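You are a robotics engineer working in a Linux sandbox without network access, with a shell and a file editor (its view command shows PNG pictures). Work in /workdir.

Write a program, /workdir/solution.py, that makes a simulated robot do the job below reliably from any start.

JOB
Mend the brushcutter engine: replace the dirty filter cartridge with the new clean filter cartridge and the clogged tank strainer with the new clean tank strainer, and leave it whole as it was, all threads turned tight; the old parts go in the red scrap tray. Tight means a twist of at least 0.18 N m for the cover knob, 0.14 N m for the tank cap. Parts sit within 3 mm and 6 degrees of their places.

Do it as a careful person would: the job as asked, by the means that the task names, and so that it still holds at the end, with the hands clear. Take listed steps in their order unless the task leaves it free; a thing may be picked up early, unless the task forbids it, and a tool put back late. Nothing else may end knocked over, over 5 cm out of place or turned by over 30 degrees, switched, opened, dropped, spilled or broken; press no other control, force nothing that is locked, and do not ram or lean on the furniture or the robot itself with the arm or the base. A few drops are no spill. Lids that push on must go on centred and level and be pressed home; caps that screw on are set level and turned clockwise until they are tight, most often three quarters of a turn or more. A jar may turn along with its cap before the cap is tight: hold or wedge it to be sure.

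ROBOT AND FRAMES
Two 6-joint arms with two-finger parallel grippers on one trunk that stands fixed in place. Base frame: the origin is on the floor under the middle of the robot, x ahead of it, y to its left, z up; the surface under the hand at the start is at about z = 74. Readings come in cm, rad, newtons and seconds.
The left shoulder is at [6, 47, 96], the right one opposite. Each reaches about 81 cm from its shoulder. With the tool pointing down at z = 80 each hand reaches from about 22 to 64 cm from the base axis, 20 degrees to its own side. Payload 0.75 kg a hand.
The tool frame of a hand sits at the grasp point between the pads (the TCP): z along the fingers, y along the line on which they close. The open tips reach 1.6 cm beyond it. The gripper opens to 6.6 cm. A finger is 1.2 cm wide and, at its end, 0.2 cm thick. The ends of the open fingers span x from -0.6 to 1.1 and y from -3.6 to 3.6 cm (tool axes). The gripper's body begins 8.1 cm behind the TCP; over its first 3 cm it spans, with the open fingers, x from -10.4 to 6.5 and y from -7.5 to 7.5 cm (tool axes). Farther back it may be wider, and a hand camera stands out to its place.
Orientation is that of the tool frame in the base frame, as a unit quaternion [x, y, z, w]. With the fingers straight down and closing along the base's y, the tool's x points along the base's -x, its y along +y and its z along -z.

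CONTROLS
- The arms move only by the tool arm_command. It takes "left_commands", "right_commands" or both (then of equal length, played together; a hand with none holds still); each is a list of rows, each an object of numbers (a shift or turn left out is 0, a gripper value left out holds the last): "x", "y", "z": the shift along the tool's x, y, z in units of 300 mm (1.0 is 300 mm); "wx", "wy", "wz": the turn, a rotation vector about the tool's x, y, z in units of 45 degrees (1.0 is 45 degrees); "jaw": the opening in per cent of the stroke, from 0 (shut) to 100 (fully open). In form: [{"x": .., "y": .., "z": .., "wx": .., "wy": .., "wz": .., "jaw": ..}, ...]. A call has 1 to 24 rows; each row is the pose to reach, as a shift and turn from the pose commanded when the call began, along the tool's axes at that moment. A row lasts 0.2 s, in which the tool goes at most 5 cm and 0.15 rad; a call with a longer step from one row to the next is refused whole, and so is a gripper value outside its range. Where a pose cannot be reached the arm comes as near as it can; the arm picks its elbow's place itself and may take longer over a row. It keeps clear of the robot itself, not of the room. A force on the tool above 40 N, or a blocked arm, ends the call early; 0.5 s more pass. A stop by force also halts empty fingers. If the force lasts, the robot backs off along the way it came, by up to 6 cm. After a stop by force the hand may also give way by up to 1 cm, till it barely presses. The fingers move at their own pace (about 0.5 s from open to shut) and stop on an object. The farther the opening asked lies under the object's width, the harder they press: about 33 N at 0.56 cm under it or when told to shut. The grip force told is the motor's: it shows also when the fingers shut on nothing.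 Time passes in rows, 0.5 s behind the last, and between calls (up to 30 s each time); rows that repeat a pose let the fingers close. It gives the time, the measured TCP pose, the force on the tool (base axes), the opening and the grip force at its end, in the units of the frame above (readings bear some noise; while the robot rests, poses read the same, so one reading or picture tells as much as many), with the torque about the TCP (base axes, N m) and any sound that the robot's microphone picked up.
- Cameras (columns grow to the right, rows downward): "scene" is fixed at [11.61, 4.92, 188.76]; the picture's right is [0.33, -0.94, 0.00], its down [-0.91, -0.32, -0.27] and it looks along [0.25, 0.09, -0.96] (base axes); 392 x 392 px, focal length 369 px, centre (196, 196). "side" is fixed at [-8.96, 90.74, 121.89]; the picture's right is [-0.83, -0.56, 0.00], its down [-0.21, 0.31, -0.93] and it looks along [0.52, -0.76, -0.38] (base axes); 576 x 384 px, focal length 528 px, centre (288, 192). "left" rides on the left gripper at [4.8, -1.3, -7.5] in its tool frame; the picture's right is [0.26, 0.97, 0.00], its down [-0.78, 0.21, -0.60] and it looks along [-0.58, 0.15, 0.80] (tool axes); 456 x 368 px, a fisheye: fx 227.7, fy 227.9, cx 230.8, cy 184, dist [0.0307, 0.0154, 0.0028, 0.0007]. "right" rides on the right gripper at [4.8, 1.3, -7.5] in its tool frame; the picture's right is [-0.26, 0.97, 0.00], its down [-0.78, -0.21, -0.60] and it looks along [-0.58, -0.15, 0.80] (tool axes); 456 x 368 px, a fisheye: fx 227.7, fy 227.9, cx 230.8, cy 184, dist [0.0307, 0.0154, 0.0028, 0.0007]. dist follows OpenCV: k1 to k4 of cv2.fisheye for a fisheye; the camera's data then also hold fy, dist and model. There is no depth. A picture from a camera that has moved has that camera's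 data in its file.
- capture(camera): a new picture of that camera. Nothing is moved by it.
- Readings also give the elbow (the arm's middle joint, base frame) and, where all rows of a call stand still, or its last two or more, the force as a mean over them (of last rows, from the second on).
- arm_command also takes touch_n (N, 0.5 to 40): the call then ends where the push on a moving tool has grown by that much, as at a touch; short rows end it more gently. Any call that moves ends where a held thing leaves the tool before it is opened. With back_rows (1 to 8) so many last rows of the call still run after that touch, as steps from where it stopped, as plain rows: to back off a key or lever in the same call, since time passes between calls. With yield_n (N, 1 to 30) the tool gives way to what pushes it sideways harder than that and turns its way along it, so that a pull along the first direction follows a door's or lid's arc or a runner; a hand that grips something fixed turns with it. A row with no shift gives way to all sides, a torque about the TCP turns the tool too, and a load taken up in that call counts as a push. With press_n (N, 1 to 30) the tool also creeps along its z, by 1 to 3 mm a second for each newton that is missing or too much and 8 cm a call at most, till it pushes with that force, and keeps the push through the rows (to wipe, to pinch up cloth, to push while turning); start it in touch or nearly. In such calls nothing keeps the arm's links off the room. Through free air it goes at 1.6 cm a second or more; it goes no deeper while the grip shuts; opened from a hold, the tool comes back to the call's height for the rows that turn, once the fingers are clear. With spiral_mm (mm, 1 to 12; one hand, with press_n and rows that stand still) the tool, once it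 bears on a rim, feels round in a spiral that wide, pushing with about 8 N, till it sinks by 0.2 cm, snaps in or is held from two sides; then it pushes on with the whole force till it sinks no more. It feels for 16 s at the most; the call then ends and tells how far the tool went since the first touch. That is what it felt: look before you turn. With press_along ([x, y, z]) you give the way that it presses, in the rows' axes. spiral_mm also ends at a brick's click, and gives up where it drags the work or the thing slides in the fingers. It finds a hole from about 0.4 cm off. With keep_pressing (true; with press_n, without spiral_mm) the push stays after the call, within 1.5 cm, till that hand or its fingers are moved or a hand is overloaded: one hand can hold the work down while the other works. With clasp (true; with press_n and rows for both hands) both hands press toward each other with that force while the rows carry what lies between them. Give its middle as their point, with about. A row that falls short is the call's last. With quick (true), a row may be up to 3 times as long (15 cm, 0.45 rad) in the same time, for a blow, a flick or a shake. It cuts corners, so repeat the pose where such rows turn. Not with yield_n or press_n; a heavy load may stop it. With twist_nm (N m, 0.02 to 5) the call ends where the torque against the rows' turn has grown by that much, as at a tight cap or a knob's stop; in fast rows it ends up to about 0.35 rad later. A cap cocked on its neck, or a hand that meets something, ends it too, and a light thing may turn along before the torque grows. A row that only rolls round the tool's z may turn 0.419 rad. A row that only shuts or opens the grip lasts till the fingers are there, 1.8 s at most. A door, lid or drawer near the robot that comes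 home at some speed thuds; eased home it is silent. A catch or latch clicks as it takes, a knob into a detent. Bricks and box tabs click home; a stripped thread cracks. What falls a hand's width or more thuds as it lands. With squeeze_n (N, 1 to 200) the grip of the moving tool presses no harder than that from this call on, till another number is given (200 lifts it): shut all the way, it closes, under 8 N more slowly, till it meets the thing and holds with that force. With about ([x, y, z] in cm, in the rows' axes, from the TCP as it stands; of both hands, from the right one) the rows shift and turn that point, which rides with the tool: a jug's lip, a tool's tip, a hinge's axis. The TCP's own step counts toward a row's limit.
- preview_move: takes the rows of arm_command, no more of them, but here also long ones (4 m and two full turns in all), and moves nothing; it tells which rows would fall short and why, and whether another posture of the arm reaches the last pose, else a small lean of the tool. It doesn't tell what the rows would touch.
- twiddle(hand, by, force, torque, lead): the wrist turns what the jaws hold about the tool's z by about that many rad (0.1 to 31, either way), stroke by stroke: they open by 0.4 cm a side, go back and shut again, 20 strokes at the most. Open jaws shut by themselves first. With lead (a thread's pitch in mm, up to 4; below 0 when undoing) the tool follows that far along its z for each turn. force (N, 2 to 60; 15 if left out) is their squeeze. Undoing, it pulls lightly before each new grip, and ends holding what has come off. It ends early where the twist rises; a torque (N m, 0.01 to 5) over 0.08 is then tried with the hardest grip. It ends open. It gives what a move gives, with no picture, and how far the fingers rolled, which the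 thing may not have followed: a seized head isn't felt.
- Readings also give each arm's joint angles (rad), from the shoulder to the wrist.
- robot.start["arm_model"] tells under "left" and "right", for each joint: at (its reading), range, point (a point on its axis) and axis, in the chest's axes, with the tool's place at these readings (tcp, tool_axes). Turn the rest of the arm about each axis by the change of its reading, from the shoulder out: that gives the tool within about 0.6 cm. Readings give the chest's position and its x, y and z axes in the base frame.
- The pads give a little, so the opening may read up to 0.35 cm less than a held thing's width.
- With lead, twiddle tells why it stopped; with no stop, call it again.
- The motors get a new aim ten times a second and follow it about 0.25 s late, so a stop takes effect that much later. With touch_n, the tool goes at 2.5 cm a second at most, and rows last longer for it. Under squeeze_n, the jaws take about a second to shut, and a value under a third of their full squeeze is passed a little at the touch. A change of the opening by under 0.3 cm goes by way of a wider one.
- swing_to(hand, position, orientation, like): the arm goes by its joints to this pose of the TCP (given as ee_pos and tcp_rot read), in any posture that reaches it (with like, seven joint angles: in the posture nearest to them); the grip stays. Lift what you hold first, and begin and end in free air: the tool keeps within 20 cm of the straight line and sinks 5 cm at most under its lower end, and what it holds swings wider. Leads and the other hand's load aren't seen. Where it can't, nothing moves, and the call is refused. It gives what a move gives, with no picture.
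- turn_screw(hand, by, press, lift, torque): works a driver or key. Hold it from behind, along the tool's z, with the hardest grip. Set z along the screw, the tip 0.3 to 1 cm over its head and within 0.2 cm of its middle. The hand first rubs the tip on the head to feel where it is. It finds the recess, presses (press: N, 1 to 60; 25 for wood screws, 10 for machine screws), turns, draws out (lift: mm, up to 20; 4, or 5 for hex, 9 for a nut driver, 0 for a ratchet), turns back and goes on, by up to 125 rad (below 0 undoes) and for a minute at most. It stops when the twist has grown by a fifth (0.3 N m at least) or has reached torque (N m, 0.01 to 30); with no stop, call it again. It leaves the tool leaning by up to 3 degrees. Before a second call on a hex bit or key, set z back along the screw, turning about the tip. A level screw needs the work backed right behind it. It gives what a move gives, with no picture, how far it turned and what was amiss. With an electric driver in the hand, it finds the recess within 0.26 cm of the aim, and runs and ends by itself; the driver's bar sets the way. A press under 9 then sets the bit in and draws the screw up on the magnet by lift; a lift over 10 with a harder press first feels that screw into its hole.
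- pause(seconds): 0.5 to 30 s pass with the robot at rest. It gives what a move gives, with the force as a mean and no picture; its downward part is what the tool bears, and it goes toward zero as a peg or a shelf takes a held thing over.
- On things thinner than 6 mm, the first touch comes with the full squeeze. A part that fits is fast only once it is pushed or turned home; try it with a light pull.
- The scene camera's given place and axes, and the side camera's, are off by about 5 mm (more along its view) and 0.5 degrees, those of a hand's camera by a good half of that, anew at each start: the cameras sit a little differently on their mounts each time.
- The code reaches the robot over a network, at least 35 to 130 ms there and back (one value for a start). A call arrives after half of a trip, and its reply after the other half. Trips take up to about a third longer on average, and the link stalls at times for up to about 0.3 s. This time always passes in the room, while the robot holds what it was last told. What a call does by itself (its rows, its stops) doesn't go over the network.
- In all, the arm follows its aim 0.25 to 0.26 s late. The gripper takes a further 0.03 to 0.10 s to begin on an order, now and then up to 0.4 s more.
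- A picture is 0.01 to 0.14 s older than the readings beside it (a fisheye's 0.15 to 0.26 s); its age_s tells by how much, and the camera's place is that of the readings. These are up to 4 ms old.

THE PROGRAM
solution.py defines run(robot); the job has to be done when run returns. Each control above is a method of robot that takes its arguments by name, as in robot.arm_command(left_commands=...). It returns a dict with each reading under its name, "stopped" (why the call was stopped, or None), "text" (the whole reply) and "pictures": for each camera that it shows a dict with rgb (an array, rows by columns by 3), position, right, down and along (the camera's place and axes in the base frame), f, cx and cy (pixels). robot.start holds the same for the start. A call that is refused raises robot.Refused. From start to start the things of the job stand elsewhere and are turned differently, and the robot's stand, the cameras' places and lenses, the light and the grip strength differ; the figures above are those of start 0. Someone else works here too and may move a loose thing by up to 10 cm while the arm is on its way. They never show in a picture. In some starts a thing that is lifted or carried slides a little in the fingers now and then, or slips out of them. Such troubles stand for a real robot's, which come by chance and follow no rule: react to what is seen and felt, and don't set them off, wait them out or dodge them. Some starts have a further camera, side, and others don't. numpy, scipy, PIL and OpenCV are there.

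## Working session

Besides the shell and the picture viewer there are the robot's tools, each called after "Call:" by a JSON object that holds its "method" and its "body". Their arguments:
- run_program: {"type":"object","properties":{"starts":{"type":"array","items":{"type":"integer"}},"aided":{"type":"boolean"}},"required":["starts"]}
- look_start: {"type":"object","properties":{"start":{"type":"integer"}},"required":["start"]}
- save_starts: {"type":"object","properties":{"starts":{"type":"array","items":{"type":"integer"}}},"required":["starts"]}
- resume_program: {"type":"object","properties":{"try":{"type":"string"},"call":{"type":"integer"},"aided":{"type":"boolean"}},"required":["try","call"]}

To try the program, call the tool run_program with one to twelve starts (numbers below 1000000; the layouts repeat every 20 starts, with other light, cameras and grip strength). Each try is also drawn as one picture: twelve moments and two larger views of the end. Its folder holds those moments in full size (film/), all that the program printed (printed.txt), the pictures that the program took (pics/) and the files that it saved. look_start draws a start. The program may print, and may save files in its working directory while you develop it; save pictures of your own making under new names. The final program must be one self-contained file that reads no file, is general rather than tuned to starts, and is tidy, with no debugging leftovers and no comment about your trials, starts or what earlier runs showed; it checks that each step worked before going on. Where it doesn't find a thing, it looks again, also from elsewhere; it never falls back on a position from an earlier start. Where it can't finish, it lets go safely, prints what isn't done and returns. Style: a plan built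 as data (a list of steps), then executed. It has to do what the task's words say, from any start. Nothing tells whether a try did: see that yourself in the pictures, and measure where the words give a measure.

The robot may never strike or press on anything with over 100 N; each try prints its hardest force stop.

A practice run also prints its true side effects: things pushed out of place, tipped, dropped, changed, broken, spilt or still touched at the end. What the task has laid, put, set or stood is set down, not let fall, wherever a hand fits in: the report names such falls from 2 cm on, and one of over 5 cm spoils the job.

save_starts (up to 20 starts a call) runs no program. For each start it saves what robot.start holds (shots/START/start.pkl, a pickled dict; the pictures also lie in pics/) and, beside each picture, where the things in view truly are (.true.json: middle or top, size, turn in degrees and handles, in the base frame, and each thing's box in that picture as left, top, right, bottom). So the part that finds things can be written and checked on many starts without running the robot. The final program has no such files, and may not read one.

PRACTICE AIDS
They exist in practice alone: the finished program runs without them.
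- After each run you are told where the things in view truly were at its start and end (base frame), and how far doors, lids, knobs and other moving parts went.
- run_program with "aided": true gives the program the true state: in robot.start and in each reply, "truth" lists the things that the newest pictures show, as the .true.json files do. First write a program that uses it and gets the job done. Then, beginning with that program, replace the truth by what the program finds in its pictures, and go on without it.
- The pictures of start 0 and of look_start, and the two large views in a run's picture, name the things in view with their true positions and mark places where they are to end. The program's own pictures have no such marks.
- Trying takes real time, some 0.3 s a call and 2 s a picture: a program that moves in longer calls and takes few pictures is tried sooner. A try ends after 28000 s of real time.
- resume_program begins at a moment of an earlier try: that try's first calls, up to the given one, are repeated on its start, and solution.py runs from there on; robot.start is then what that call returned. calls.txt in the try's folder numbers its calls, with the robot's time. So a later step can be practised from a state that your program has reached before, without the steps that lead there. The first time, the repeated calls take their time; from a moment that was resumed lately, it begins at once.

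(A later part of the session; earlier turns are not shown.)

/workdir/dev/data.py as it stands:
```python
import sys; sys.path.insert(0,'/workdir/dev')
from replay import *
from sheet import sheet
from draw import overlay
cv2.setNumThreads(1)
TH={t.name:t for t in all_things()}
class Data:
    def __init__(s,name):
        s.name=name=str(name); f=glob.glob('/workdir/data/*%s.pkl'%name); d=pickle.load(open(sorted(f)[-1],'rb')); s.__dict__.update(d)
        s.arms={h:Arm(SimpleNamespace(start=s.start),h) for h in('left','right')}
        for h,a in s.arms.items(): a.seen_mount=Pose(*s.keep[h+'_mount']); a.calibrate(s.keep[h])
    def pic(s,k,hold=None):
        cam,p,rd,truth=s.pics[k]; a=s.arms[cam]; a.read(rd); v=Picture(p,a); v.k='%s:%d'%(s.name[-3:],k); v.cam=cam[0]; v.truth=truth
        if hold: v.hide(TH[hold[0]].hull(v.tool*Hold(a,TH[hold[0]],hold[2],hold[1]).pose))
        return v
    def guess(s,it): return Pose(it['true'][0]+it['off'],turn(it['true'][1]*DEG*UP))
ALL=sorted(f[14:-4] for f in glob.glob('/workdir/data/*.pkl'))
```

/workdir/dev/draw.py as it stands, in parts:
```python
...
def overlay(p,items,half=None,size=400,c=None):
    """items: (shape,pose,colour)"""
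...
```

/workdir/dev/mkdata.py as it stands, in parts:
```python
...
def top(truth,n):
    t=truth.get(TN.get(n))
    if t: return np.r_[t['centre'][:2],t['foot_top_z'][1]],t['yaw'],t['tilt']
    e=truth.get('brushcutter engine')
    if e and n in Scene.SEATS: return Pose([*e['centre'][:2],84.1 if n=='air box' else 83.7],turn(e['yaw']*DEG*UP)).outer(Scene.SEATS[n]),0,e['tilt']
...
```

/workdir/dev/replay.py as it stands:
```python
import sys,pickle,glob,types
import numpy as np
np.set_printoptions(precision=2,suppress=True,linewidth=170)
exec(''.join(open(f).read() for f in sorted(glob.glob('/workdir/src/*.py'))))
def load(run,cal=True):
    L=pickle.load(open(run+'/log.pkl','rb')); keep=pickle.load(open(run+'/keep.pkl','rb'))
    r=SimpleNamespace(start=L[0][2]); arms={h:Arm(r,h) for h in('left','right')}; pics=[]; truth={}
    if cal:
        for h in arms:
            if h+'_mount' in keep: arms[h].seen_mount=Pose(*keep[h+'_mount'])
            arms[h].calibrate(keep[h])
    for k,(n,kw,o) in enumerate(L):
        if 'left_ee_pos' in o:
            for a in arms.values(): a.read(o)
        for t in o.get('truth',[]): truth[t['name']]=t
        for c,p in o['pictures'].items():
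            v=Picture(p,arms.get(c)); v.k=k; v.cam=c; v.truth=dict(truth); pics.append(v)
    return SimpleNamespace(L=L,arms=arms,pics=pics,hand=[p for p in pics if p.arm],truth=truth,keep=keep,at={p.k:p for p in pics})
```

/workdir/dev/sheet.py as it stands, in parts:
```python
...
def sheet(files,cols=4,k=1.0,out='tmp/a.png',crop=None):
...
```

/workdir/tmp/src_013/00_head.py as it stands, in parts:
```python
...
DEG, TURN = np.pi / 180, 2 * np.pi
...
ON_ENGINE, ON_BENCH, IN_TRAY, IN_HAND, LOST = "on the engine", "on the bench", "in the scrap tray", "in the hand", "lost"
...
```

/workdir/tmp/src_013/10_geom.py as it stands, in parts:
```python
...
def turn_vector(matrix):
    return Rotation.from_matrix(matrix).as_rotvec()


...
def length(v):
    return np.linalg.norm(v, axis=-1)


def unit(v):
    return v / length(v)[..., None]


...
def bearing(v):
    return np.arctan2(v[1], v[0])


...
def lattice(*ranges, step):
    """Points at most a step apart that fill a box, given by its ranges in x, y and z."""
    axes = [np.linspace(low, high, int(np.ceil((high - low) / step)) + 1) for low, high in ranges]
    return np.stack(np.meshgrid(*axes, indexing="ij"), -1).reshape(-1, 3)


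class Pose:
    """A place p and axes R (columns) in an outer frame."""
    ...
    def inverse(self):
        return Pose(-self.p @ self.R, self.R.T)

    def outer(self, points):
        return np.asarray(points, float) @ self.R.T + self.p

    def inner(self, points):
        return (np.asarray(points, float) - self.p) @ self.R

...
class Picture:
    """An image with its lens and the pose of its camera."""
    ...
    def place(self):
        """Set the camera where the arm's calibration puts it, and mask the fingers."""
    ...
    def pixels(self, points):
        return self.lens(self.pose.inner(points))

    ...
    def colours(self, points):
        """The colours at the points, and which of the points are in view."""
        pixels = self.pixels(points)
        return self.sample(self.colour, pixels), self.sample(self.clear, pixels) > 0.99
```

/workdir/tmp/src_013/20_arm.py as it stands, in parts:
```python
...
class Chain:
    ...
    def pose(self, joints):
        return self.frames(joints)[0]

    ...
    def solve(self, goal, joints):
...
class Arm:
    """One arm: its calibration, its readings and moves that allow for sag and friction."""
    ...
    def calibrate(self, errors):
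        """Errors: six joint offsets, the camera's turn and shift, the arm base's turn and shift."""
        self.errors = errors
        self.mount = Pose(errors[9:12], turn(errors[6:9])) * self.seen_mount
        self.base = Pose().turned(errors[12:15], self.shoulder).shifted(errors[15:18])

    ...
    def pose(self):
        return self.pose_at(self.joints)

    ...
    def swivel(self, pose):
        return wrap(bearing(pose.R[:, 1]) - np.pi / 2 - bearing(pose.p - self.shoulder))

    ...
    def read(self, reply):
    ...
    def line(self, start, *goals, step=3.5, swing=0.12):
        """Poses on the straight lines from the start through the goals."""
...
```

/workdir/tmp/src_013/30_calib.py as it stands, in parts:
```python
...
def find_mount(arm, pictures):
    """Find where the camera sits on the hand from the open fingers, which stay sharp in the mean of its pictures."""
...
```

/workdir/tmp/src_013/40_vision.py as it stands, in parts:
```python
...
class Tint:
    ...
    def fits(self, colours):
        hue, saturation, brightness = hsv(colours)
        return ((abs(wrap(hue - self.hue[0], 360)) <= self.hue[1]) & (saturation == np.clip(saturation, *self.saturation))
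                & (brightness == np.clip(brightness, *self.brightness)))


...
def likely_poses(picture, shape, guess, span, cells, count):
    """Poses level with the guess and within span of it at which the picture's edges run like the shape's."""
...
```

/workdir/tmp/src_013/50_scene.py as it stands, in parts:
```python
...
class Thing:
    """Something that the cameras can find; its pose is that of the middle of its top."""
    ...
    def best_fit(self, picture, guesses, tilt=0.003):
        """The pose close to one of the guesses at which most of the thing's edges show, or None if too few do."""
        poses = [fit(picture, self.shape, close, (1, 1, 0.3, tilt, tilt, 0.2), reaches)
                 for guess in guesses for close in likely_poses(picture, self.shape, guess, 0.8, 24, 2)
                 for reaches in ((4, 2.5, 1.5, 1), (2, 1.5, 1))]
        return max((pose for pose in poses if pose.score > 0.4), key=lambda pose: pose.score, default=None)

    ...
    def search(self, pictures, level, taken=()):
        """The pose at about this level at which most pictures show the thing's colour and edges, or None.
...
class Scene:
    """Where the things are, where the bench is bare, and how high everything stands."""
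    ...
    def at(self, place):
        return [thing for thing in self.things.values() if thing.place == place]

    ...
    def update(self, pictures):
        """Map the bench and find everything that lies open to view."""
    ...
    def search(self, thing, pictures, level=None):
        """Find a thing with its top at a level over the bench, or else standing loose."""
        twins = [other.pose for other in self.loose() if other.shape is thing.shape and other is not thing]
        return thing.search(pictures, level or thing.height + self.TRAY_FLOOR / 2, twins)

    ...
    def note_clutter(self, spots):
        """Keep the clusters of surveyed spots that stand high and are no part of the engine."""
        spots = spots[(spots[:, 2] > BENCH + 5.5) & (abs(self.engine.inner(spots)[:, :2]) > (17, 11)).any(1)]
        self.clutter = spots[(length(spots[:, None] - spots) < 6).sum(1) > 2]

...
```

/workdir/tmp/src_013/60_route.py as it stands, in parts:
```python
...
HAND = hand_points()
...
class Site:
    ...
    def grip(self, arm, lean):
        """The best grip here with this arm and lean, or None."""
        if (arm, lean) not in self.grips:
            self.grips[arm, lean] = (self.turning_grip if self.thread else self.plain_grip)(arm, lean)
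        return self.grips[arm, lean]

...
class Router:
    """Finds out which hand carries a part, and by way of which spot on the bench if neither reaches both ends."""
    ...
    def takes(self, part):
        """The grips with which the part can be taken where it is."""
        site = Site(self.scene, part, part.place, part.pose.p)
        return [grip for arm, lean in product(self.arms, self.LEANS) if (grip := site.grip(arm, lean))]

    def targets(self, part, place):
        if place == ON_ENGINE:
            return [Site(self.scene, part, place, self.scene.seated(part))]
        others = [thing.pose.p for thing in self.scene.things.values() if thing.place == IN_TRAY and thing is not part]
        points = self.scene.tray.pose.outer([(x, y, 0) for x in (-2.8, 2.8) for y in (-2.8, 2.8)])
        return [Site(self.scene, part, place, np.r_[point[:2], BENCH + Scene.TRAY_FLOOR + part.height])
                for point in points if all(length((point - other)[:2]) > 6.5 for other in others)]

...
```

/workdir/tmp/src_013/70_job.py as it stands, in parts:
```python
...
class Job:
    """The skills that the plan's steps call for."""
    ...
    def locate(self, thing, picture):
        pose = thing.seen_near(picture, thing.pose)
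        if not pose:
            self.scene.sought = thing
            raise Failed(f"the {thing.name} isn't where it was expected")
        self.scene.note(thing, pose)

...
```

```bash
cd /workdir; ls runs/013_start176/pics | head -12; ls runs/013_start176/pics | wc -l; cat runs/013_start176/pics/001_left.json; cat dev/draw.py dev/sheet.py; grep -E " at | leg " runs/014_start176/dev.txt | head -16 | cut -c1-160
```

```text
000_left.json
000_left.png
000_right.json
000_right.png
000_scene.json
000_scene.png
000_side.json
000_side.png
005_left.json
005_left.png
010_left.json
010_left.png
246
import cv2,numpy as np
def overlay(p,items,half=None,size=400,c=None):
    """items: (shape,pose,colour)"""
    px=np.vstack([p.pixels(po.outer(s.points)) for s,po,_ in items]); 
    if c is None: c=(px.max(0)+px.min(0))/2
    half=half or max(20,np.ptp(px,axis=0).max()*0.7); k=size/2/half
    M=np.array([[k,0,size/2-k*c[0]],[0,k,size/2-k*c[1]]])
    im=cv2.warpAffine(p.rgb[...,::-1].copy(),M,(size,size),flags=cv2.INTER_CUBIC); im=(255*(im/255)**0.75).astype(np.uint8)
    for s,po,col in items:
        for u in p.pixels(po.outer(s.points[s.visible(po.inner(p.pose.p))])):
            cv2.circle(im,tuple(np.round((M@np.r_[u,1])*16).astype(int).tolist()),16,col,-1,cv2.LINE_AA,4)
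    cv2.putText(im,'%s %s %.2f'%(getattr(p,'k',''),getattr(p,'cam',''),getattr(items[0][1],'score',0)),(4,14),0,0.5,(0,255,255),1)
    return im
import sys,glob,cv2,numpy as np,os
def sheet(files,cols=4,k=1.0,out='tmp/a.png',crop=None):
    ims=[]
    for f in files:
        im=cv2.imread(f) if isinstance(f,str) else f
        if crop: im=im[crop[1]:crop[3],crop[0]:crop[2]]
        im=cv2.resize(im,None,fx=k,fy=k,interpolation=cv2.INTER_CUBIC if k>1 else cv2.INTER_AREA)
        if isinstance(f,str): cv2.putText(im,os.path.basename(f)[:-4],(5,15),0,0.5,(0,255,255),1)
        ims.append(im)
    H=max(i.shape[0] for i in ims); W=max(i.shape[1] for i in ims)
    cols=min(cols,len(ims)); rows=-(-len(ims)//cols); S=np.zeros((rows*H,cols*W,3),np.uint8)
    for n,i in enumerate(ims): S[n//cols*H:n//cols*H+i.shape[0],n%cols*W:n%cols*W+i.shape[1]]=i
    cv2.imwrite(out,S)
if __name__=='__main__':
    sheet(sys.argv[3:],int(sys.argv[1]),float(sys.argv[2]))
[67 79s]   at cover knob on the engine [37.98 -2.96 91.36] err [-0.52 -0.46 -0.04]
[67 79s]   at filter cover on the engine [37.98 -2.96 89.6 ] err [-0.52 -0.46  0.  ]
[67 79s]   at dirty cartridge on the engine [37.98 -2.96 87.5 ] err [37.98 -2.96 87.5 ]
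[67 79s]   at clean cartridge on the bench [30.21 41.75 77.34] err [ 0.11 -0.35 -0.06]
[67 79s]   at air box on the engine [37.98 -2.96 84.1 ] err [-0.4  -0.53  0.2 ]
[67 79s]   at tank cap on the engine [39.13 17.59 85.62] err [-0.27 -0.51  0.02]
[67 79s]   at clogged strainer on the engine [39.13 17.59 85.  ] err [39.13 17.59 85.  ]
[67 79s]   at clean strainer on the bench [44.99 43.06 78.4 ] err [-0.01 -0.64  0.2 ]
[67 79s]   at tank neck on the engine [39.13 17.59 83.7 ] err [-0.2  -0.47 -0.2 ]
[67 79s]   at scrap tray on the bench [ 48.08 -25.82  76.51] err [-0.52 -0.62 -0.49]
[67 79s]  leg cover knob right lean 0 sw -0+-140 -> 0+-0 on the bench [ 31.  -21.   75.8]
[164 305s]  leg filter cover right lean 10 sw 0+-0 -> 0+-0 on the bench [ 59.  -39.   80.1]
[201 354s]  leg dirty cartridge right lean 0 sw 30+-0 -> 0+-0 in the scrap tray [ 44.2  -25.01  77.8 ]
[238 402s]  leg clean cartridge left lean 15 sw -40+-0 -> -20+-0 on the engine [37.96 -3.1  87.5 ]
[275 454s]  leg filter cover right lean 10 sw 0+-0 -> 0+-0 on the engine [38.01 -2.97 89.6 ]
[363 560s]   at cover knob on the bench [ 31.16 -20.85  75.92] err [-0.74 -0.55  0.12]cat: runs/013_start176/pics/001_left.json: No such file or directory
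```

```bash
cd /workdir; cat runs/013_start176/pics/005_left.json; echo; cat > dev/clean.py <<'E'
"""Rebuild the pictures of a run without a log; the arm model comes from a logged run of the same start."""
import sys,json,os; sys.path.insert(0,'/workdir/dev')
from replay import *
from sheet import sheet
from draw import overlay
def rebuild(run,start):
    j=Job(SimpleNamespace(start=start)); arms={a.side:a for a in j.arms}; pics=[]
    for f in sorted(glob.glob(run+'/pics/*.json'),key=lambda f:int(os.path.basename(f).split('_')[0])):
        k,h=os.path.basename(f)[:-5].split('_')
        if int(k)==0 or h not in arms: continue
        d=json.load(open(f)); d['rgb']=cv2.imread(f[:-4]+'png')[...,::-1]; a=arms[h]; tool=Picture(d).told*a.told_mount.inverse(); s=a.chain.axes[0,2]
        a.joints=a.chain.solve(tool,[s*bearing(tool.p-a.shoulder),.5,1.4,0,1.2,-s*a.swivel(tool)]); p=Picture(d,a); p.k=int(k); p.cam=h[0]; pics.append(p)
    n=sum(map(len,Job.VIEWS.values())); P=j.pictures+pics[:n]
    for a in j.arms: find_mount(a,[p for p in P if p.arm is a])
    spots,doubt=calibrate(j.arms,P)
    for p in pics: p.place()
    j.scene.update(pics[:n]); j.scene.note_clutter(spots)
    return j,pics
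if __name__=='__main__':
    j,pics=rebuild(sys.argv[1],pickle.load(open(sys.argv[2]+'/log.pkl','rb'))[0][2])
    for t in j.scene.things.values(): print(t.name,t.place,t.pose.p,getattr(t.pose,'score',0),turn_vector(t.pose.R)[2]/DEG)
    print(j.scene.clutter)
E
python dev/clean.py runs/013_start176 runs/014_start176
```

```text
{"position": [22.56, 35.63, 113.42], "right": [0.4851, 0.8745, 0.003], "down": [0.7066, -0.3941, 0.5877], "along": [0.515, -0.283, -0.8091], "f": 227.7, "cx": 230.8, "cy": 184.0, "fy": 227.9, "dist": [0.0307, 0.0154, 0.0028, 0.0007], "model": "fisheye", "age_s": 0.18}
cover knob on the engine [37.87 -2.97 91.33] 3.6040645934133404 23.397500551377238
filter cover on the engine [37.87 -2.97 89.6 ] 0 0.0
dirty cartridge on the engine [37.87 -2.97 87.5 ] 0 0.0
clean cartridge on the bench [30.15 41.75 77.28] 3.5295988685729816 -1.2794395503684401
air box on the engine [37.87 -2.97 84.1 ] 0 0.0
tank cap on the engine [39.01 17.62 85.56] 3.8472626662990983 -0.2840065953964385
clogged strainer on the engine [39.01 17.62 85.  ] 0 0.0
clean strainer on the bench [44.95 43.07 78.33] 6.017810483729983 -0.30431369640613515
tank neck on the engine [39.01 17.62 83.7 ] 0 0.0
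scrap tray on the bench [ 47.73 -25.94  76.82] 3.310393433492462 -56.82287752368288
[[65.54 17.23 80.11]
 [65.41 18.43 80.62]
 [65.52 18.41 80.54]
 [64.8  19.07 79.58]
 [65.28 19.39 80.59]
 [64.19 21.77 79.7 ]
 [65.08 22.66 81.37]
 [65.45 22.75 81.75]
 [64.41 26.75 82.19]
 [64.15 27.4  81.91]
 [64.57 27.17 82.49]
 [64.57 27.74 82.91]
 [64.33 28.32 82.69]
 [62.88 29.21 81.23]
 [62.82 30.11 80.84]
 [63.47 30.27 81.97]
 [62.65 30.87 81.26]
 [62.72 30.87 81.19]
 [61.98 31.87 80.88]
 [61.86 32.92 80.39]
 [61.57 33.64 80.44]
 [62.89 27.03 79.73]
 [64.7  35.88 86.69]
 [66.01 17.07 80.97]
 [65.87 17.74 81.05]
 [64.78 21.52 81.07]
 [65.56 23.98 82.57]
 [57.57 48.47 79.6 ]
 [57.87 48.54 80.09]
 [59.51 52.94 84.43]
 [59.65 53.01 85.14]
 [59.88 53.08 85.5 ]
 [59.88 53.08 85.5 ]
 [60.08 52.91 85.81]
 [65.87 17.73 81.07]
 [65.09 18.82 80.13]
 [59.48 43.54 80.83]
 [62.8  29.02 80.36]
 [63.04 29.3  81.19]
 [63.65 27.33 81.16]
 [63.47 28.01 81.08]
 [62.75 28.09 79.82]
 [62.7  28.69 80.83]
 [63.41 28.79 81.23]
 [63.78 29.74 82.29]
 [61.79 30.13 79.6 ]
 [63.63 37.12 85.  ]
 [63.06 27.58 80.57]
 [63.07 27.86 80.23]
 [65.46 28.03 82.94]
 [64.3  28.3  82.72]
 [64.1  28.75 82.3 ]
 [64.   29.61 82.72]
 [63.2  30.39 81.48]
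 [63.46 30.26 81.98]
 [64.51 26.01 82.05]
 [63.51 40.67 86.8 ]]
```

```bash
cd /workdir; cat > tmp/t1.py <<'E'
import sys; sys.path.insert(0,'dev')
from clean import *
j,pics=rebuild('runs/013_start176',pickle.load(open('runs/014_start176/log.pkl','rb'))[0][2]); S=j.scene; t=S.tray
for p in pics[:18]:
    def likely(pose):
        c,s=p.colours(pose.outer(t.shape.face)); return s.any() and t.tint.fits(np.median(c[s],0))
    rough=likely_poses(p,t.shape,Pose([*p.tool.p[:2],77.2]),28,12,30); po=t.best_fit(p,islice(filter(likely,rough),3))
    print(p.k,p.cam,(po.p,round(po.score,2),likely(po),round(turn_vector(po.R)[2]/DEG)) if po else None)
for p in pics[18:45]: print(p.k,p.cam,p.tool.p)
E
python tmp/t1.py
```

```text
5 l None
10 l None
13 l None
17 l None
24 l None
30 l None
34 l None
37 l None
44 l None
48 l None
51 r (array([ 47.62, -25.94,  76.93]), np.float64(0.78), np.True_, -57)
55 r (array([ 47.64, -25.94,  76.91]), np.float64(0.73), np.True_, -57)
59 r (array([38.51, -0.16, 77.1 ]), np.float64(0.6), np.True_, -7)
62 r None
66 r (array([ 46.19, -23.78,  76.91]), np.float64(0.62), np.True_, -56)
69 r (array([ 47.82, -25.98,  76.73]), np.float64(0.84), np.True_, -57)
75 r (array([ 47.99, -25.77,  76.47]), np.float64(0.96), np.True_, -57)
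80 r None
84 r [37.59 -3.49 95.58]
101 r [37.8  -3.68 92.07]
110 r [37.67 -3.8  91.9 ]
123 r [37.7  -3.74 92.  ]
131 r [37.74 -3.74 92.11]
140 r [37.68 -3.77 92.14]
149 r [37.8  -3.75 92.32]
157 r [37.81 -3.96 92.22]
169 r [37.03 -3.02 94.32]
173 r [ 35.27 -23.78  80.98]
176 r [ 31.74 -20.41  77.56]
190 r [ 31.82 -21.14  79.81]
194 r [37.95 -2.72 93.91]
206 r [38.16 -2.72 98.68]
212 r [ 60.92 -30.02  85.33]
216 r [ 59.5  -39.12  82.77]
230 r [ 59.76 -39.17  84.93]
240 l [ 25.38  36.01 107.15]
244 l [ 42.02  36.86 101.02]
247 l [ 41.85  32.78 100.89]
251 l [39.75 18.54 98.8 ]
258 l [ 23.96  24.79 107.2 ]
261 l [ 41.78  10.6  100.03]
264 l [37.63 28.83 98.97]
267 l [45.86 40.69 98.89]
274 l [ 43.99  54.84 100.95]
277 l [ 25.97  50.77 106.94]
```

```bash
cd /workdir; cat > tmp/t1.py <<'E'
import sys; sys.path.insert(0,'dev')
from clean import *
j,pics=rebuild('runs/013_start176',pickle.load(open('runs/014_start176/log.pkl','rb'))[0][2]); S=j.scene; t=S.tray; at={p.k:p for p in pics}
knob,cover,cart=[S.things[n] for n in('cover knob','filter cover','dirty cartridge')]
for k in (84,101,110,123,131,140,149,157): j.locate(knob,at[k]); print(k,knob.pose.p,knob.pose.score)
knob.place=ON_BENCH; knob.pose=Pose([31,-21,75.8]); j.locate(knob,at[190]); print(knob.pose.p)
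j.locate(cover,at[194]); print(cover.pose.p)
cover.place=ON_BENCH; cover.pose=Pose([59,-39,80.1]); j.locate(cover,at[230]); print(cover.pose.p,cover.place)
print([(g.arm.side,g.lean/DEG,g.swivel/DEG) for g in j.router.takes(cart)])
for s in j.router.targets(cart,IN_TRAY): print(s.top,[ (l/DEG,g.swivel/DEG) for l in Router.LEANS if (g:=s.grip(j.arms[1],l))])
ims=[]
for k in (51,55,59,66,69,75):
    p=at[k]
    def likely(pose):
        c,s=p.colours(pose.outer(t.shape.face)); return s.any() and t.tint.fits(np.median(c[s],0))
    rough=likely_poses(p,t.shape,Pose([*p.tool.p[:2],77.2]),28,12,30); po=t.best_fit(p,islice(filter(likely,rough),3)); ims.append(overlay(p,[(t.shape,po,(0,255,0))]))
sheet(ims,3)
E
python tmp/t1.py; sed -n 225,242p runs/013_start176/calls.txt
```

```text
84 [37.86 -3.13 91.41] 0.6770833333333334
101 [37.77 -3.19 91.49] 0.6989247311827957
110 [37.79 -3.2  91.57] 0.7666666666666667
123 [37.78 -3.2  91.63] 0.7419354838709677
131 [37.78 -3.18 91.74] 0.7526881720430108
140 [37.72 -3.21 91.78] 0.7340425531914894
149 [37.75 -3.21 91.88] 0.7849462365591398
157 [37.77 -3.21 91.96] 0.8387096774193549
[ 30.82 -21.31  75.89]
[37.87 -3.02 89.71]
[ 59.11 -39.16  80.39] on the bench
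[('left', np.float64(14.999999999999998), np.float64(-20.0)), ('left', np.float64(20.0), np.float64(-20.0)), ('left', np.float64(25.0), np.float64(50.0)), ('left', np.float64(29.999999999999996), np.float64(50.0)), ('left', np.float64(35.0), np.float64(50.0)), ('left', np.float64(40.0), np.float64(40.0)), ('right', np.float64(0.0), np.float64(29.999999999999996)), ('right', np.float64(10.0), np.float64(29.999999999999996)), ('right', np.float64(14.999999999999998), np.float64(29.999999999999996)), ('right', np.float64(20.0), np.float64(29.999999999999996)), ('right', np.float64(25.0), np.float64(29.999999999999996)), ('right', np.float64(29.999999999999996), np.float64(29.999999999999996)), ('right', np.float64(35.0), np.float64(29.999999999999996)), ('right', np.float64(40.0), np.float64(29.999999999999996))]
[ 43.85 -25.12  77.8 ] [(np.float64(0.0), np.float64(0.0)), (np.float64(10.0), np.float64(0.0)), (np.float64(14.999999999999998), np.float64(0.0)), (np.float64(20.0), np.float64(0.0)), (np.float64(25.0), np.float64(-29.999999999999996)), (np.float64(29.999999999999996), np.float64(-29.999999999999996)), (np.float64(35.0), np.float64(-29.999999999999996)), (np.float64(40.0), np.float64(-20.0))]
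[ 48.54 -22.06  77.8 ] [(np.float64(0.0), np.float64(0.0)), (np.float64(10.0), np.float64(0.0)), (np.float64(14.999999999999998), np.float64(0.0)), (np.float64(20.0), np.float64(0.0)), (np.float64(25.0), np.float64(-10.0)), (np.float64(29.999999999999996), np.float64(20.0)), (np.float64(35.0), np.float64(-29.999999999999996)), (np.float64(40.0), np.float64(-20.0))]
[ 46.92 -29.81  77.8 ] [(np.float64(0.0), np.float64(0.0)), (np.float64(10.0), np.float64(0.0)), (np.float64(14.999999999999998), np.float64(0.0)), (np.float64(20.0), np.float64(0.0)), (np.float64(25.0), np.float64(-29.999999999999996)), (np.float64(29.999999999999996), np.float64(-29.999999999999996)), (np.float64(35.0), np.float64(-29.999999999999996)), (np.float64(40.0), np.float64(-20.0))]
[ 51.6  -26.75  77.8 ] [(np.float64(0.0), np.float64(0.0)), (np.float64(10.0), np.float64(0.0)), (np.float64(14.999999999999998), np.float64(0.0)), (np.float64(20.0), np.float64(0.0)), (np.float64(25.0), np.float64(0.0)), (np.float64(29.999999999999996), np.float64(-20.0)), (np.float64(35.0), np.float64(-29.999999999999996)), (np.float64(40.0), np.float64(20.0))]
225 386.8 s pause
226 386.8 s capture
227 388.9 s arm_command
228 390.0 s pause
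229 390.1 s capture
230 391.9 s arm_command
231 393.1 s pause
232 393.2 s capture
233 395.0 s arm_command
234 396.2 s pause
235 397.4 s pause
236 398.6 s pause
237 399.8 s pause
238 399.8 s capture
239 401.9 s arm_command
240 403.1 s pause
241 403.1 s capture
242 405.6 s arm_command
```

View /workdir/tmp/a.png

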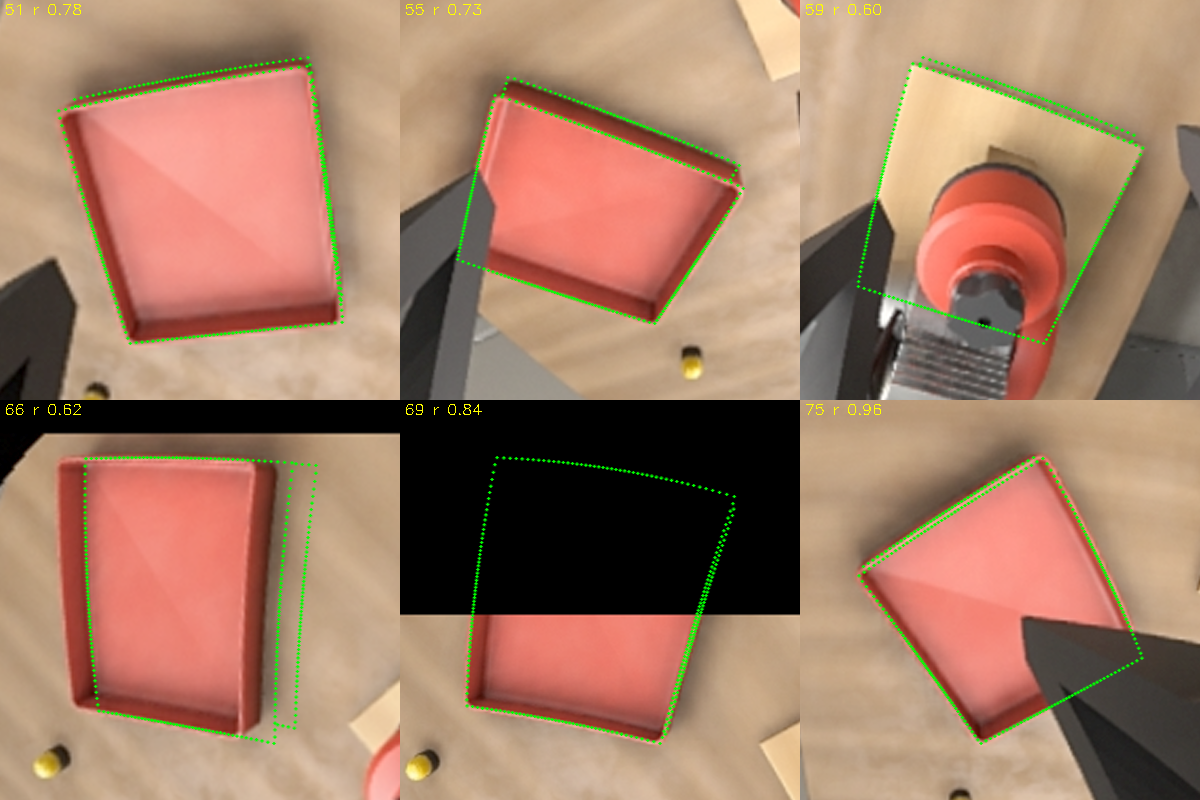

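```bash
cd /workdir; cat dev/bench2.py; cat dev/bench.py; python dev/mkdata.py runs/014_* ; ls data | wc -l; du -sh data
```

```text
import sys,time,re; sys.path.insert(0,'/workdir/dev')
from data import *
from multiprocessing import Pool
src=open('dev/mkdata.py').read(); exec(src[src.index('TN='):src.index('vec=')])
def job(n):
    d=Data(n); out=[]; S={}; done=set()
    for l in open('runs/%s/dev.txt'%n):
        if m:=re.match(r'\[(\d+) .*  at (\w+ \w+) (.*?) \[',l): S.setdefault(int(m[1]),{})[m[2]]=m[3]
    for k,pl in S.items():
        ks=[q for q in d.pics if q<=k][-15:]; ps=None
        for name,place in pl.items():
            t=TH[name]
            if not any(a in name for a in NAMES) or place in(IN_HAND,LOST) or (name,place) in done or place==ON_ENGINE and any(TH[o].seat==t.seat and TH[o].level>t.level and pl[o]==ON_ENGINE for o in pl): continue
            done.add((name,place)); ps=ps or [d.pic(q) for q in ks]; tp=top(ps[-1].truth,name)[0]; c=time.process_time()
            po=t.search(ps,t.level if place==ON_ENGINE else t.height+.2); out.append(dict(id='%s:%d'%(n[-3:],k),key=(name,place),err=po and po.p-tp,cpu=time.process_time()-c,n=(round(float(getattr(po,'score',0)),1),n[-3:])))
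    g=[it['off'] for it in d.items if it['kind']=='saw'][0]
    for o in out: o['rel']=None if o['err'] is None else o['err']-g
    return out
NAMES=sys.argv[1].split(',') if len(sys.argv)>1 else ['']
if __name__=='__main__':
    O=sum(Pool(2).map(job,[a for a in ALL if len(sys.argv)<3 or a.startswith(sys.argv[2])]),[])
    for key in sorted({o['key'] for o in O}):
        G=[o for o in O if o['key']==key]; F=[o for o in G if o['rel'] is not None]
        if not F: print(key,'none of',len(G)); continue
        E=np.array([o['rel'] for o in F]); w=F[length(E).argmax()]
        print('%-16s %-17s'%key,len(G),'bias',E.mean(0),'sd',E.std(0),'worst %s %.2f'%(w['id'],length(w['rel'])),'cpu %.1f'%np.mean([o['cpu'] for o in G]),sorted(o['n'] for o in F)[:4],[o['id'] for o in G if o['rel'] is None] or '')
import sys,time; sys.path.insert(0,'/workdir/dev')
from data import *
from multiprocessing import Pool
def job(n):
    d=Data(n); rng=np.random.default_rng(0); out=[]; cnt={}; prev=None
    for it in d.items:
        t=TH[it['name']]
        if not any(a in t.name for a in NAMES) or it['true'] is None: continue
        if it['kind']=='hold':
            if 'h' not in MODE: continue
            p=d.pic(it['k']); h=Hold(p.arm,t,it['hold'][2]+rng.normal()*.03,it['hold'][1]+rng.normal(size=3)*(.2,.03,.2)); c=time.process_time(); t0=h.top; h.measure(p); sc=h.top is not t0; po=p.tool*h.pose if sc else None; fp=0
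        else:
            if 's' not in MODE or it['true'][2]>5: continue
            cnt[t.name]=cnt.get(t.name,0)+1
            if cnt[t.name]>8 and cnt[t.name]%4 and it['kind']=='saw': continue
            p=d.pic(it['k'],it['hold']); g=d.guess(it)
            if p.colours(g.outer(t.shape.points))[1].mean()<.3: continue
            c=time.process_time(); po=t.seen_near(p,g.shifted(rng.normal(size=3)*(.3,.3,.15))); sc=po.score if po else 0
            a=rng.uniform(0,7); f=t.seen_near(p,g.shifted((t.shape.radius+4)*np.array([np.cos(a),np.sin(a),0]))) if 'f' in MODE else None; fp=f.score if f else 0
        tp=it['true'][0]; where='seat' if tp[2]>82 and length((tp-d.keep['things'][t.seat][0])[:2])<4 else 'else' if t.seat else 'else'
        r=unit((tp-p.arm.shoulder)*(1,1,0)); B=np.array([r,np.cross(UP,r),UP])
        out.append(dict(id=p.k,run=n,arm=p.cam,name=t.name,seat=t.seat,held=it['kind']=='hold',where=where,score=sc,fp=fp,err=B@(po.p-tp) if po else None,off=B@it['off'],dt=(po.tilt/DEG-it['true'][2]) if po else 0,cpu=time.process_time()-c))
    for o in out:
        same=[q['err'] for q in out if q['err'] is not None and q['where']=='seat' and (q['arm'],q['seat'])==(o['arm'],o['seat']) and not q['held']]
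        o['rel']=None if o['err'] is None else o['err']-(np.median(same,0) if o['where']=='seat' and len(same)>2 else o['off'])
    return out
MODE=sys.argv[1]; NAMES=sys.argv[2].split(',') if len(sys.argv)>2 else ['']
if __name__=='__main__':
    O=sum(Pool(2).map(job,[a for a in ALL if len(sys.argv)<4 or a.startswith(sys.argv[3])]),[]); pickle.dump(O,open('tmp/bench.pkl','wb'))
    for key in sorted({(o['held'],o['name'],o['where']) for o in O}):
        G=[o for o in O if (o['held'],o['name'],o['where'])==key]; F=[o for o in G if o['rel'] is not None]
        if not F: print(key,'none of',len(G)); continue
        E=np.array([o['rel'] for o in F]); S=[o['score'] for o in F]; w=F[length(E[:,:2]).argmax()]
        print('H' if key[0] else ' ','%-16s'%key[1],key[2],'%3d'%len(G),'bias',E.mean(0),'sd',E.std(0),'worst %s %.2f'%(w['id'],length(w['rel'][:2])),'score %.2f/%.2f'%(min(S),np.median(S)),*(['dtilt %.1f/%.1f'%(np.std([o['dt'] for o in F]),max(abs(o['dt']) for o in F))] if key[0] else []),'cpu %.1f'%np.mean([o['cpu'] for o in G]),[o['id'] for o in G if o['rel'] is None][:5] or '',[(o['id'],round(float(o['fp']),2)) for o in G if o['fp']][:4] or '')
36
2.4G	data
```

```bash
cd /workdir; cat > dev/margin.py <<'E'
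"""First survey of each logged run: the true find's score and the best false one's."""
import sys,time,re; sys.path.insert(0,'/workdir/dev')
from data import *
from multiprocessing import Pool
src=open('dev/mkdata.py').read(); exec(src[src.index('TN='):src.index('vec=')])
def job(n):
    d=Data(n); ps=[d.pic(q) for q in d.pics if q<=d.keep['nsurvey']]; out=[]
    for name in NAMES:
        t=TH[name]; tp=top(ps[-1].truth,name)[0]; S=Scene(); lev=t.level if t.place==ON_ENGINE else None
        t=S.things[name]
        a=S.search(t,ps,lev); f=Thing.search
        Thing.search=lambda s,p,l,taken=(): f(s,p,l,[Pose(tp)])
        b=S.search(t,ps,lev); Thing.search=f
        out.append('%s %s%s'%(name[-5:],('%.1f'%a.score+(' WRONG%s'%a.p if length(a.p-tp)>1.8 else '')) if a else 'NONE',' /%.1f%s'%(b.score,b.p[:2].round()) if b else ''))
    return n+' '+' | '.join(out)
NAMES=['cover knob','tank cap','clean cartridge','clean strainer','scrap tray']
if len(sys.argv)>2: NAMES=[n for n in NAMES if any(a in n for a in sys.argv[2].split(','))]
if __name__=='__main__':
    for o in Pool(2).imap(job,[a for a in ALL if a.startswith(tuple(sys.argv[1].split(',')))]): print(o,flush=True)
E
time python dev/margin.py 014,011
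```

```text
011_start120  knob 2.8 | k cap 3.0 | ridge 6.2 | ainer 2.5 |  tray 2.6
011_start121  knob 1.9 | k cap 3.6 | ridge 3.7 | ainer 3.1 |  tray 1.4
011_start123  knob 4.2 | k cap 3.2 | ridge 3.5 | ainer 2.5 |  tray 3.5 /1.4[39.  1.]
011_start124  knob 2.7 | k cap 4.2 | ridge 4.2 | ainer 3.0 |  tray 3.2
011_start126  knob 2.1 | k cap 4.1 | ridge 5.6 | ainer 3.4 |  tray 2.4
011_start127  knob 3.8 | k cap 3.6 | ridge 6.0 | ainer 5.3 |  tray 3.2
011_start128  knob 2.5 | k cap 4.2 | ridge 4.2 | ainer 1.7 |  tray 3.3
011_start131  knob 2.6 | k cap 3.9 | ridge 4.7 | ainer 3.3 |  tray 2.3
011_start132  knob 2.0 | k cap 4.1 | ridge 3.6 | ainer 4.0 |  tray 3.7
011_start134  knob 4.2 | k cap 4.2 | ridge 5.4 | ainer 3.2 |  tray 1.6
011_start135  knob 2.6 | k cap 4.9 | ridge 4.5 | ainer 5.8 |  tray 2.6
011_start136  knob 3.4 | k cap 3.0 | ridge 3.5 | ainer 2.5 |  tray 2.0
014_start100  knob 2.3 | k cap 3.2 | ridge 8.2 | ainer 2.4 |  tray 4.0
014_start102  knob 2.7 | k cap 3.6 | ridge 4.0 | ainer 4.8 |  tray 1.5 /0.9[45. 10.]
014_start104  knob 3.2 | k cap 4.9 | ridge 4.8 | ainer 3.0 |  tray 5.0
014_start105  knob 2.8 | k cap 3.7 | ridge 5.6 | ainer 5.0 |  tray 4.4
014_start107  knob 2.8 | k cap 3.9 | ridge 7.8 | ainer 6.7 |  tray 3.1
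014_start108  knob 2.6 | k cap 4.2 | ridge 6.4 | ainer 3.2 |  tray 3.4
014_start109  knob 2.6 | k cap 3.8 | ridge 6.5 | ainer 4.5 |  tray 4.1 /1.0[49.  1.]
014_start114  knob 3.2 | k cap 4.8 | ridge 6.1 | ainer 3.9 |  tray 1.7
014_start117  knob 2.1 | k cap 6.5 | ridge 7.0 | ainer 5.6 |  tray 5.5
014_start171  knob 1.4 | k cap 3.9 | ridge 6.5 | ainer 3.2 |  tray 1.4
014_start173  knob 1.9 | k cap 3.5 | ridge 6.5 | ainer 4.5 |  tray 3.1
014_start176  knob 3.5 | k cap 3.9 | ridge 3.5 | ainer 6.0 |  tray 2.3
real	8m44.512s
user	16m20.846s
sys	0m34.007s
```

```bash
cd /workdir; cat > tmp/t2.py <<'E'
import sys; sys.path.insert(0,'dev')
from data import *
ims=[]
for n in range(20):
    s=pickle.load(open('shots/%d/start.pkl'%n,'rb'))
    for c in ('side','scene'):
        if c not in s['pictures']: continue
        p=Picture(s['pictures'][c])
        for h in('left','right'):
            a=Arm(SimpleNamespace(start=s),h); px=p.pixels(a.pose.outer(HAND)); H,W=p.rgb.shape[:2]
            vis=((px>0)&(px<(W,H))).all(1).mean()
            if vis<.85: continue
            c0=(px.max(0)+px.min(0))/2; half=np.ptp(px,axis=0).max()*.55; k=150/half; M=np.array([[k,0,150-k*c0[0]],[0,k,150-k*c0[1]]])
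            im=cv2.warpAffine(p.rgb[...,::-1].copy(),M,(300,300),flags=cv2.INTER_CUBIC); im=(255*(im/255)**.65).astype(np.uint8)
            B=lattice((-10.4,6.5),(-7.5,7.5),(-11.1,-8.1),step=40); q=np.c_[p.pixels(a.pose.outer(B)),np.ones(8)]@M.T
            for i in range(8):
                for j in range(i):
                    if (B[i]!=B[j]).sum()==1: cv2.line(im,tuple(q[i].astype(int).tolist()),tuple(q[j].astype(int).tolist()),(0,255,0) if B[i,0]<0 and B[j,0]<0 else (0,200,255),1)
            ims.append((half,im))
ims.sort(key=lambda t:-t[0]); print(len(ims)); sheet([i for _,i in ims[:12]],4)
E
python tmp/t2.py
```

```text
53
```

View /workdir/tmp/a.png

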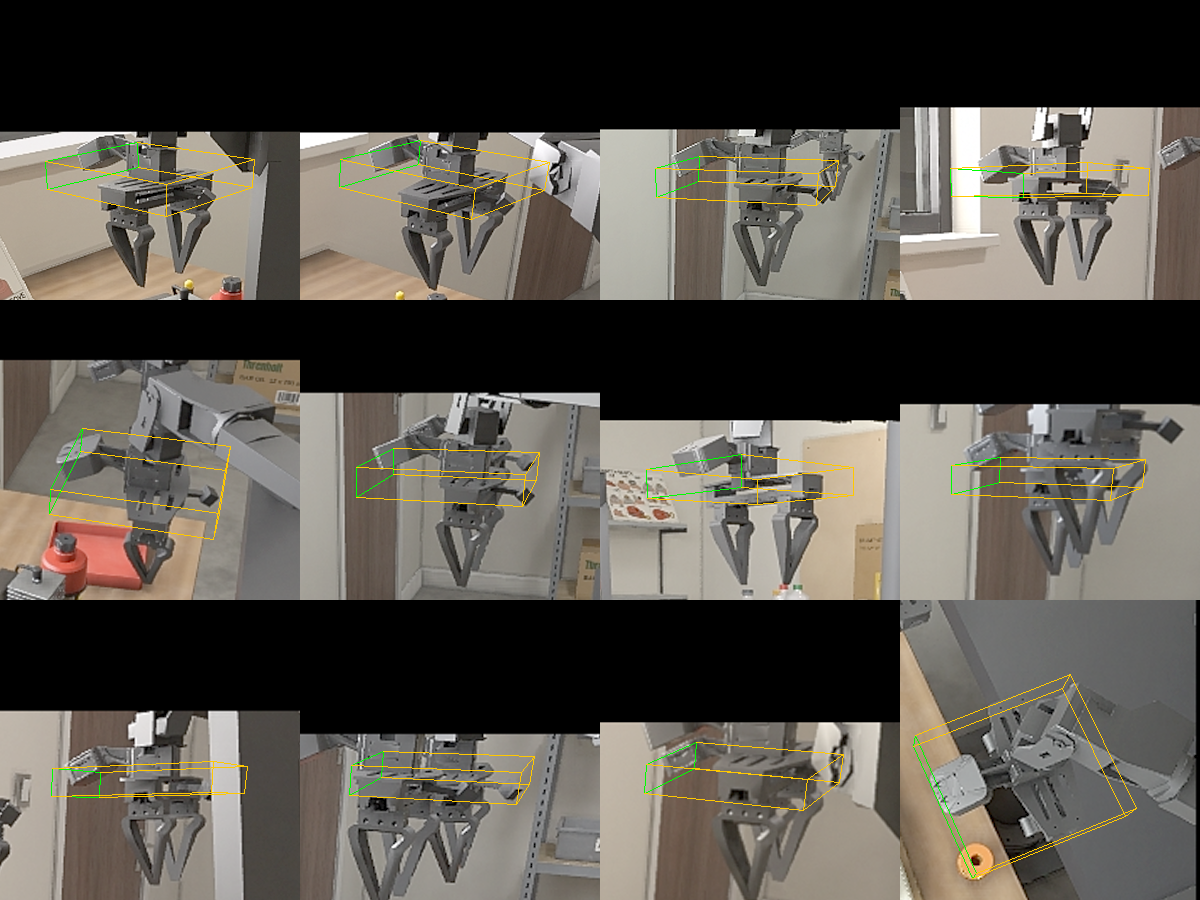

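```bash
cd /workdir; cat > tmp/t2.py <<'E'
import sys; sys.path.insert(0,'dev')
from data import *
ims=[]
BOX=[(((-3.5,3.5),(-7.5,7.5),(-11.1,-7)),(0,255,0)),(((-11.5,-4),(-2.6,2.6),(-15.5,-10.3)),(0,200,255)),(((3.5,6.5),(-2.8,2.8),(-10,-6.8)),(255,200,0)),(((-4,4),(-4,4),(-25,-11)),(255,0,255))]
for n in ALL:
    d=Data(n); s=d.start
    for c in ('side','scene'):
        if c not in s['pictures']: continue
        p=Picture(s['pictures'][c])
        for h in('left','right'):
            a=d.arms[h]; px=p.pixels(a.pose.outer(HAND)); H,W=p.rgb.shape[:2]
            vis=((px>0)&(px<(W,H))).all(1).mean()
            if vis<.85: continue
            c0=(px.max(0)+px.min(0))/2; half=np.ptp(px,axis=0).max()*.5; k=200/half; M=np.array([[k,0,200-k*c0[0]],[0,k,200-k*c0[1]]])
            im=cv2.warpAffine(p.rgb[...,::-1].copy(),M,(400,400),flags=cv2.INTER_CUBIC); im=(255*(im/255)**.65).astype(np.uint8)
            for b,col in BOX:
              B=lattice(*b,step=40); q=np.c_[p.pixels(a.pose.outer(B)),np.ones(8)]@M.T
              for i in range(8):
                for j in range(i):
                    if (B[i]!=B[j]).sum()==1: cv2.line(im,tuple(q[i].astype(int).tolist()),tuple(q[j].astype(int).tolist()),col,1)
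            e=unit(a.pose.inner(p.pose.p)-(0,0,-10)); ims.append((half,im,abs(e)))
out=[]
for ax in range(3): out+=[i[1] for i in sorted(ims,key=lambda t:-t[2][ax]**8*t[0]**.5)[:3]]
sheet(out,3)
E
python tmp/t2.py
```

```text
(no output)
```

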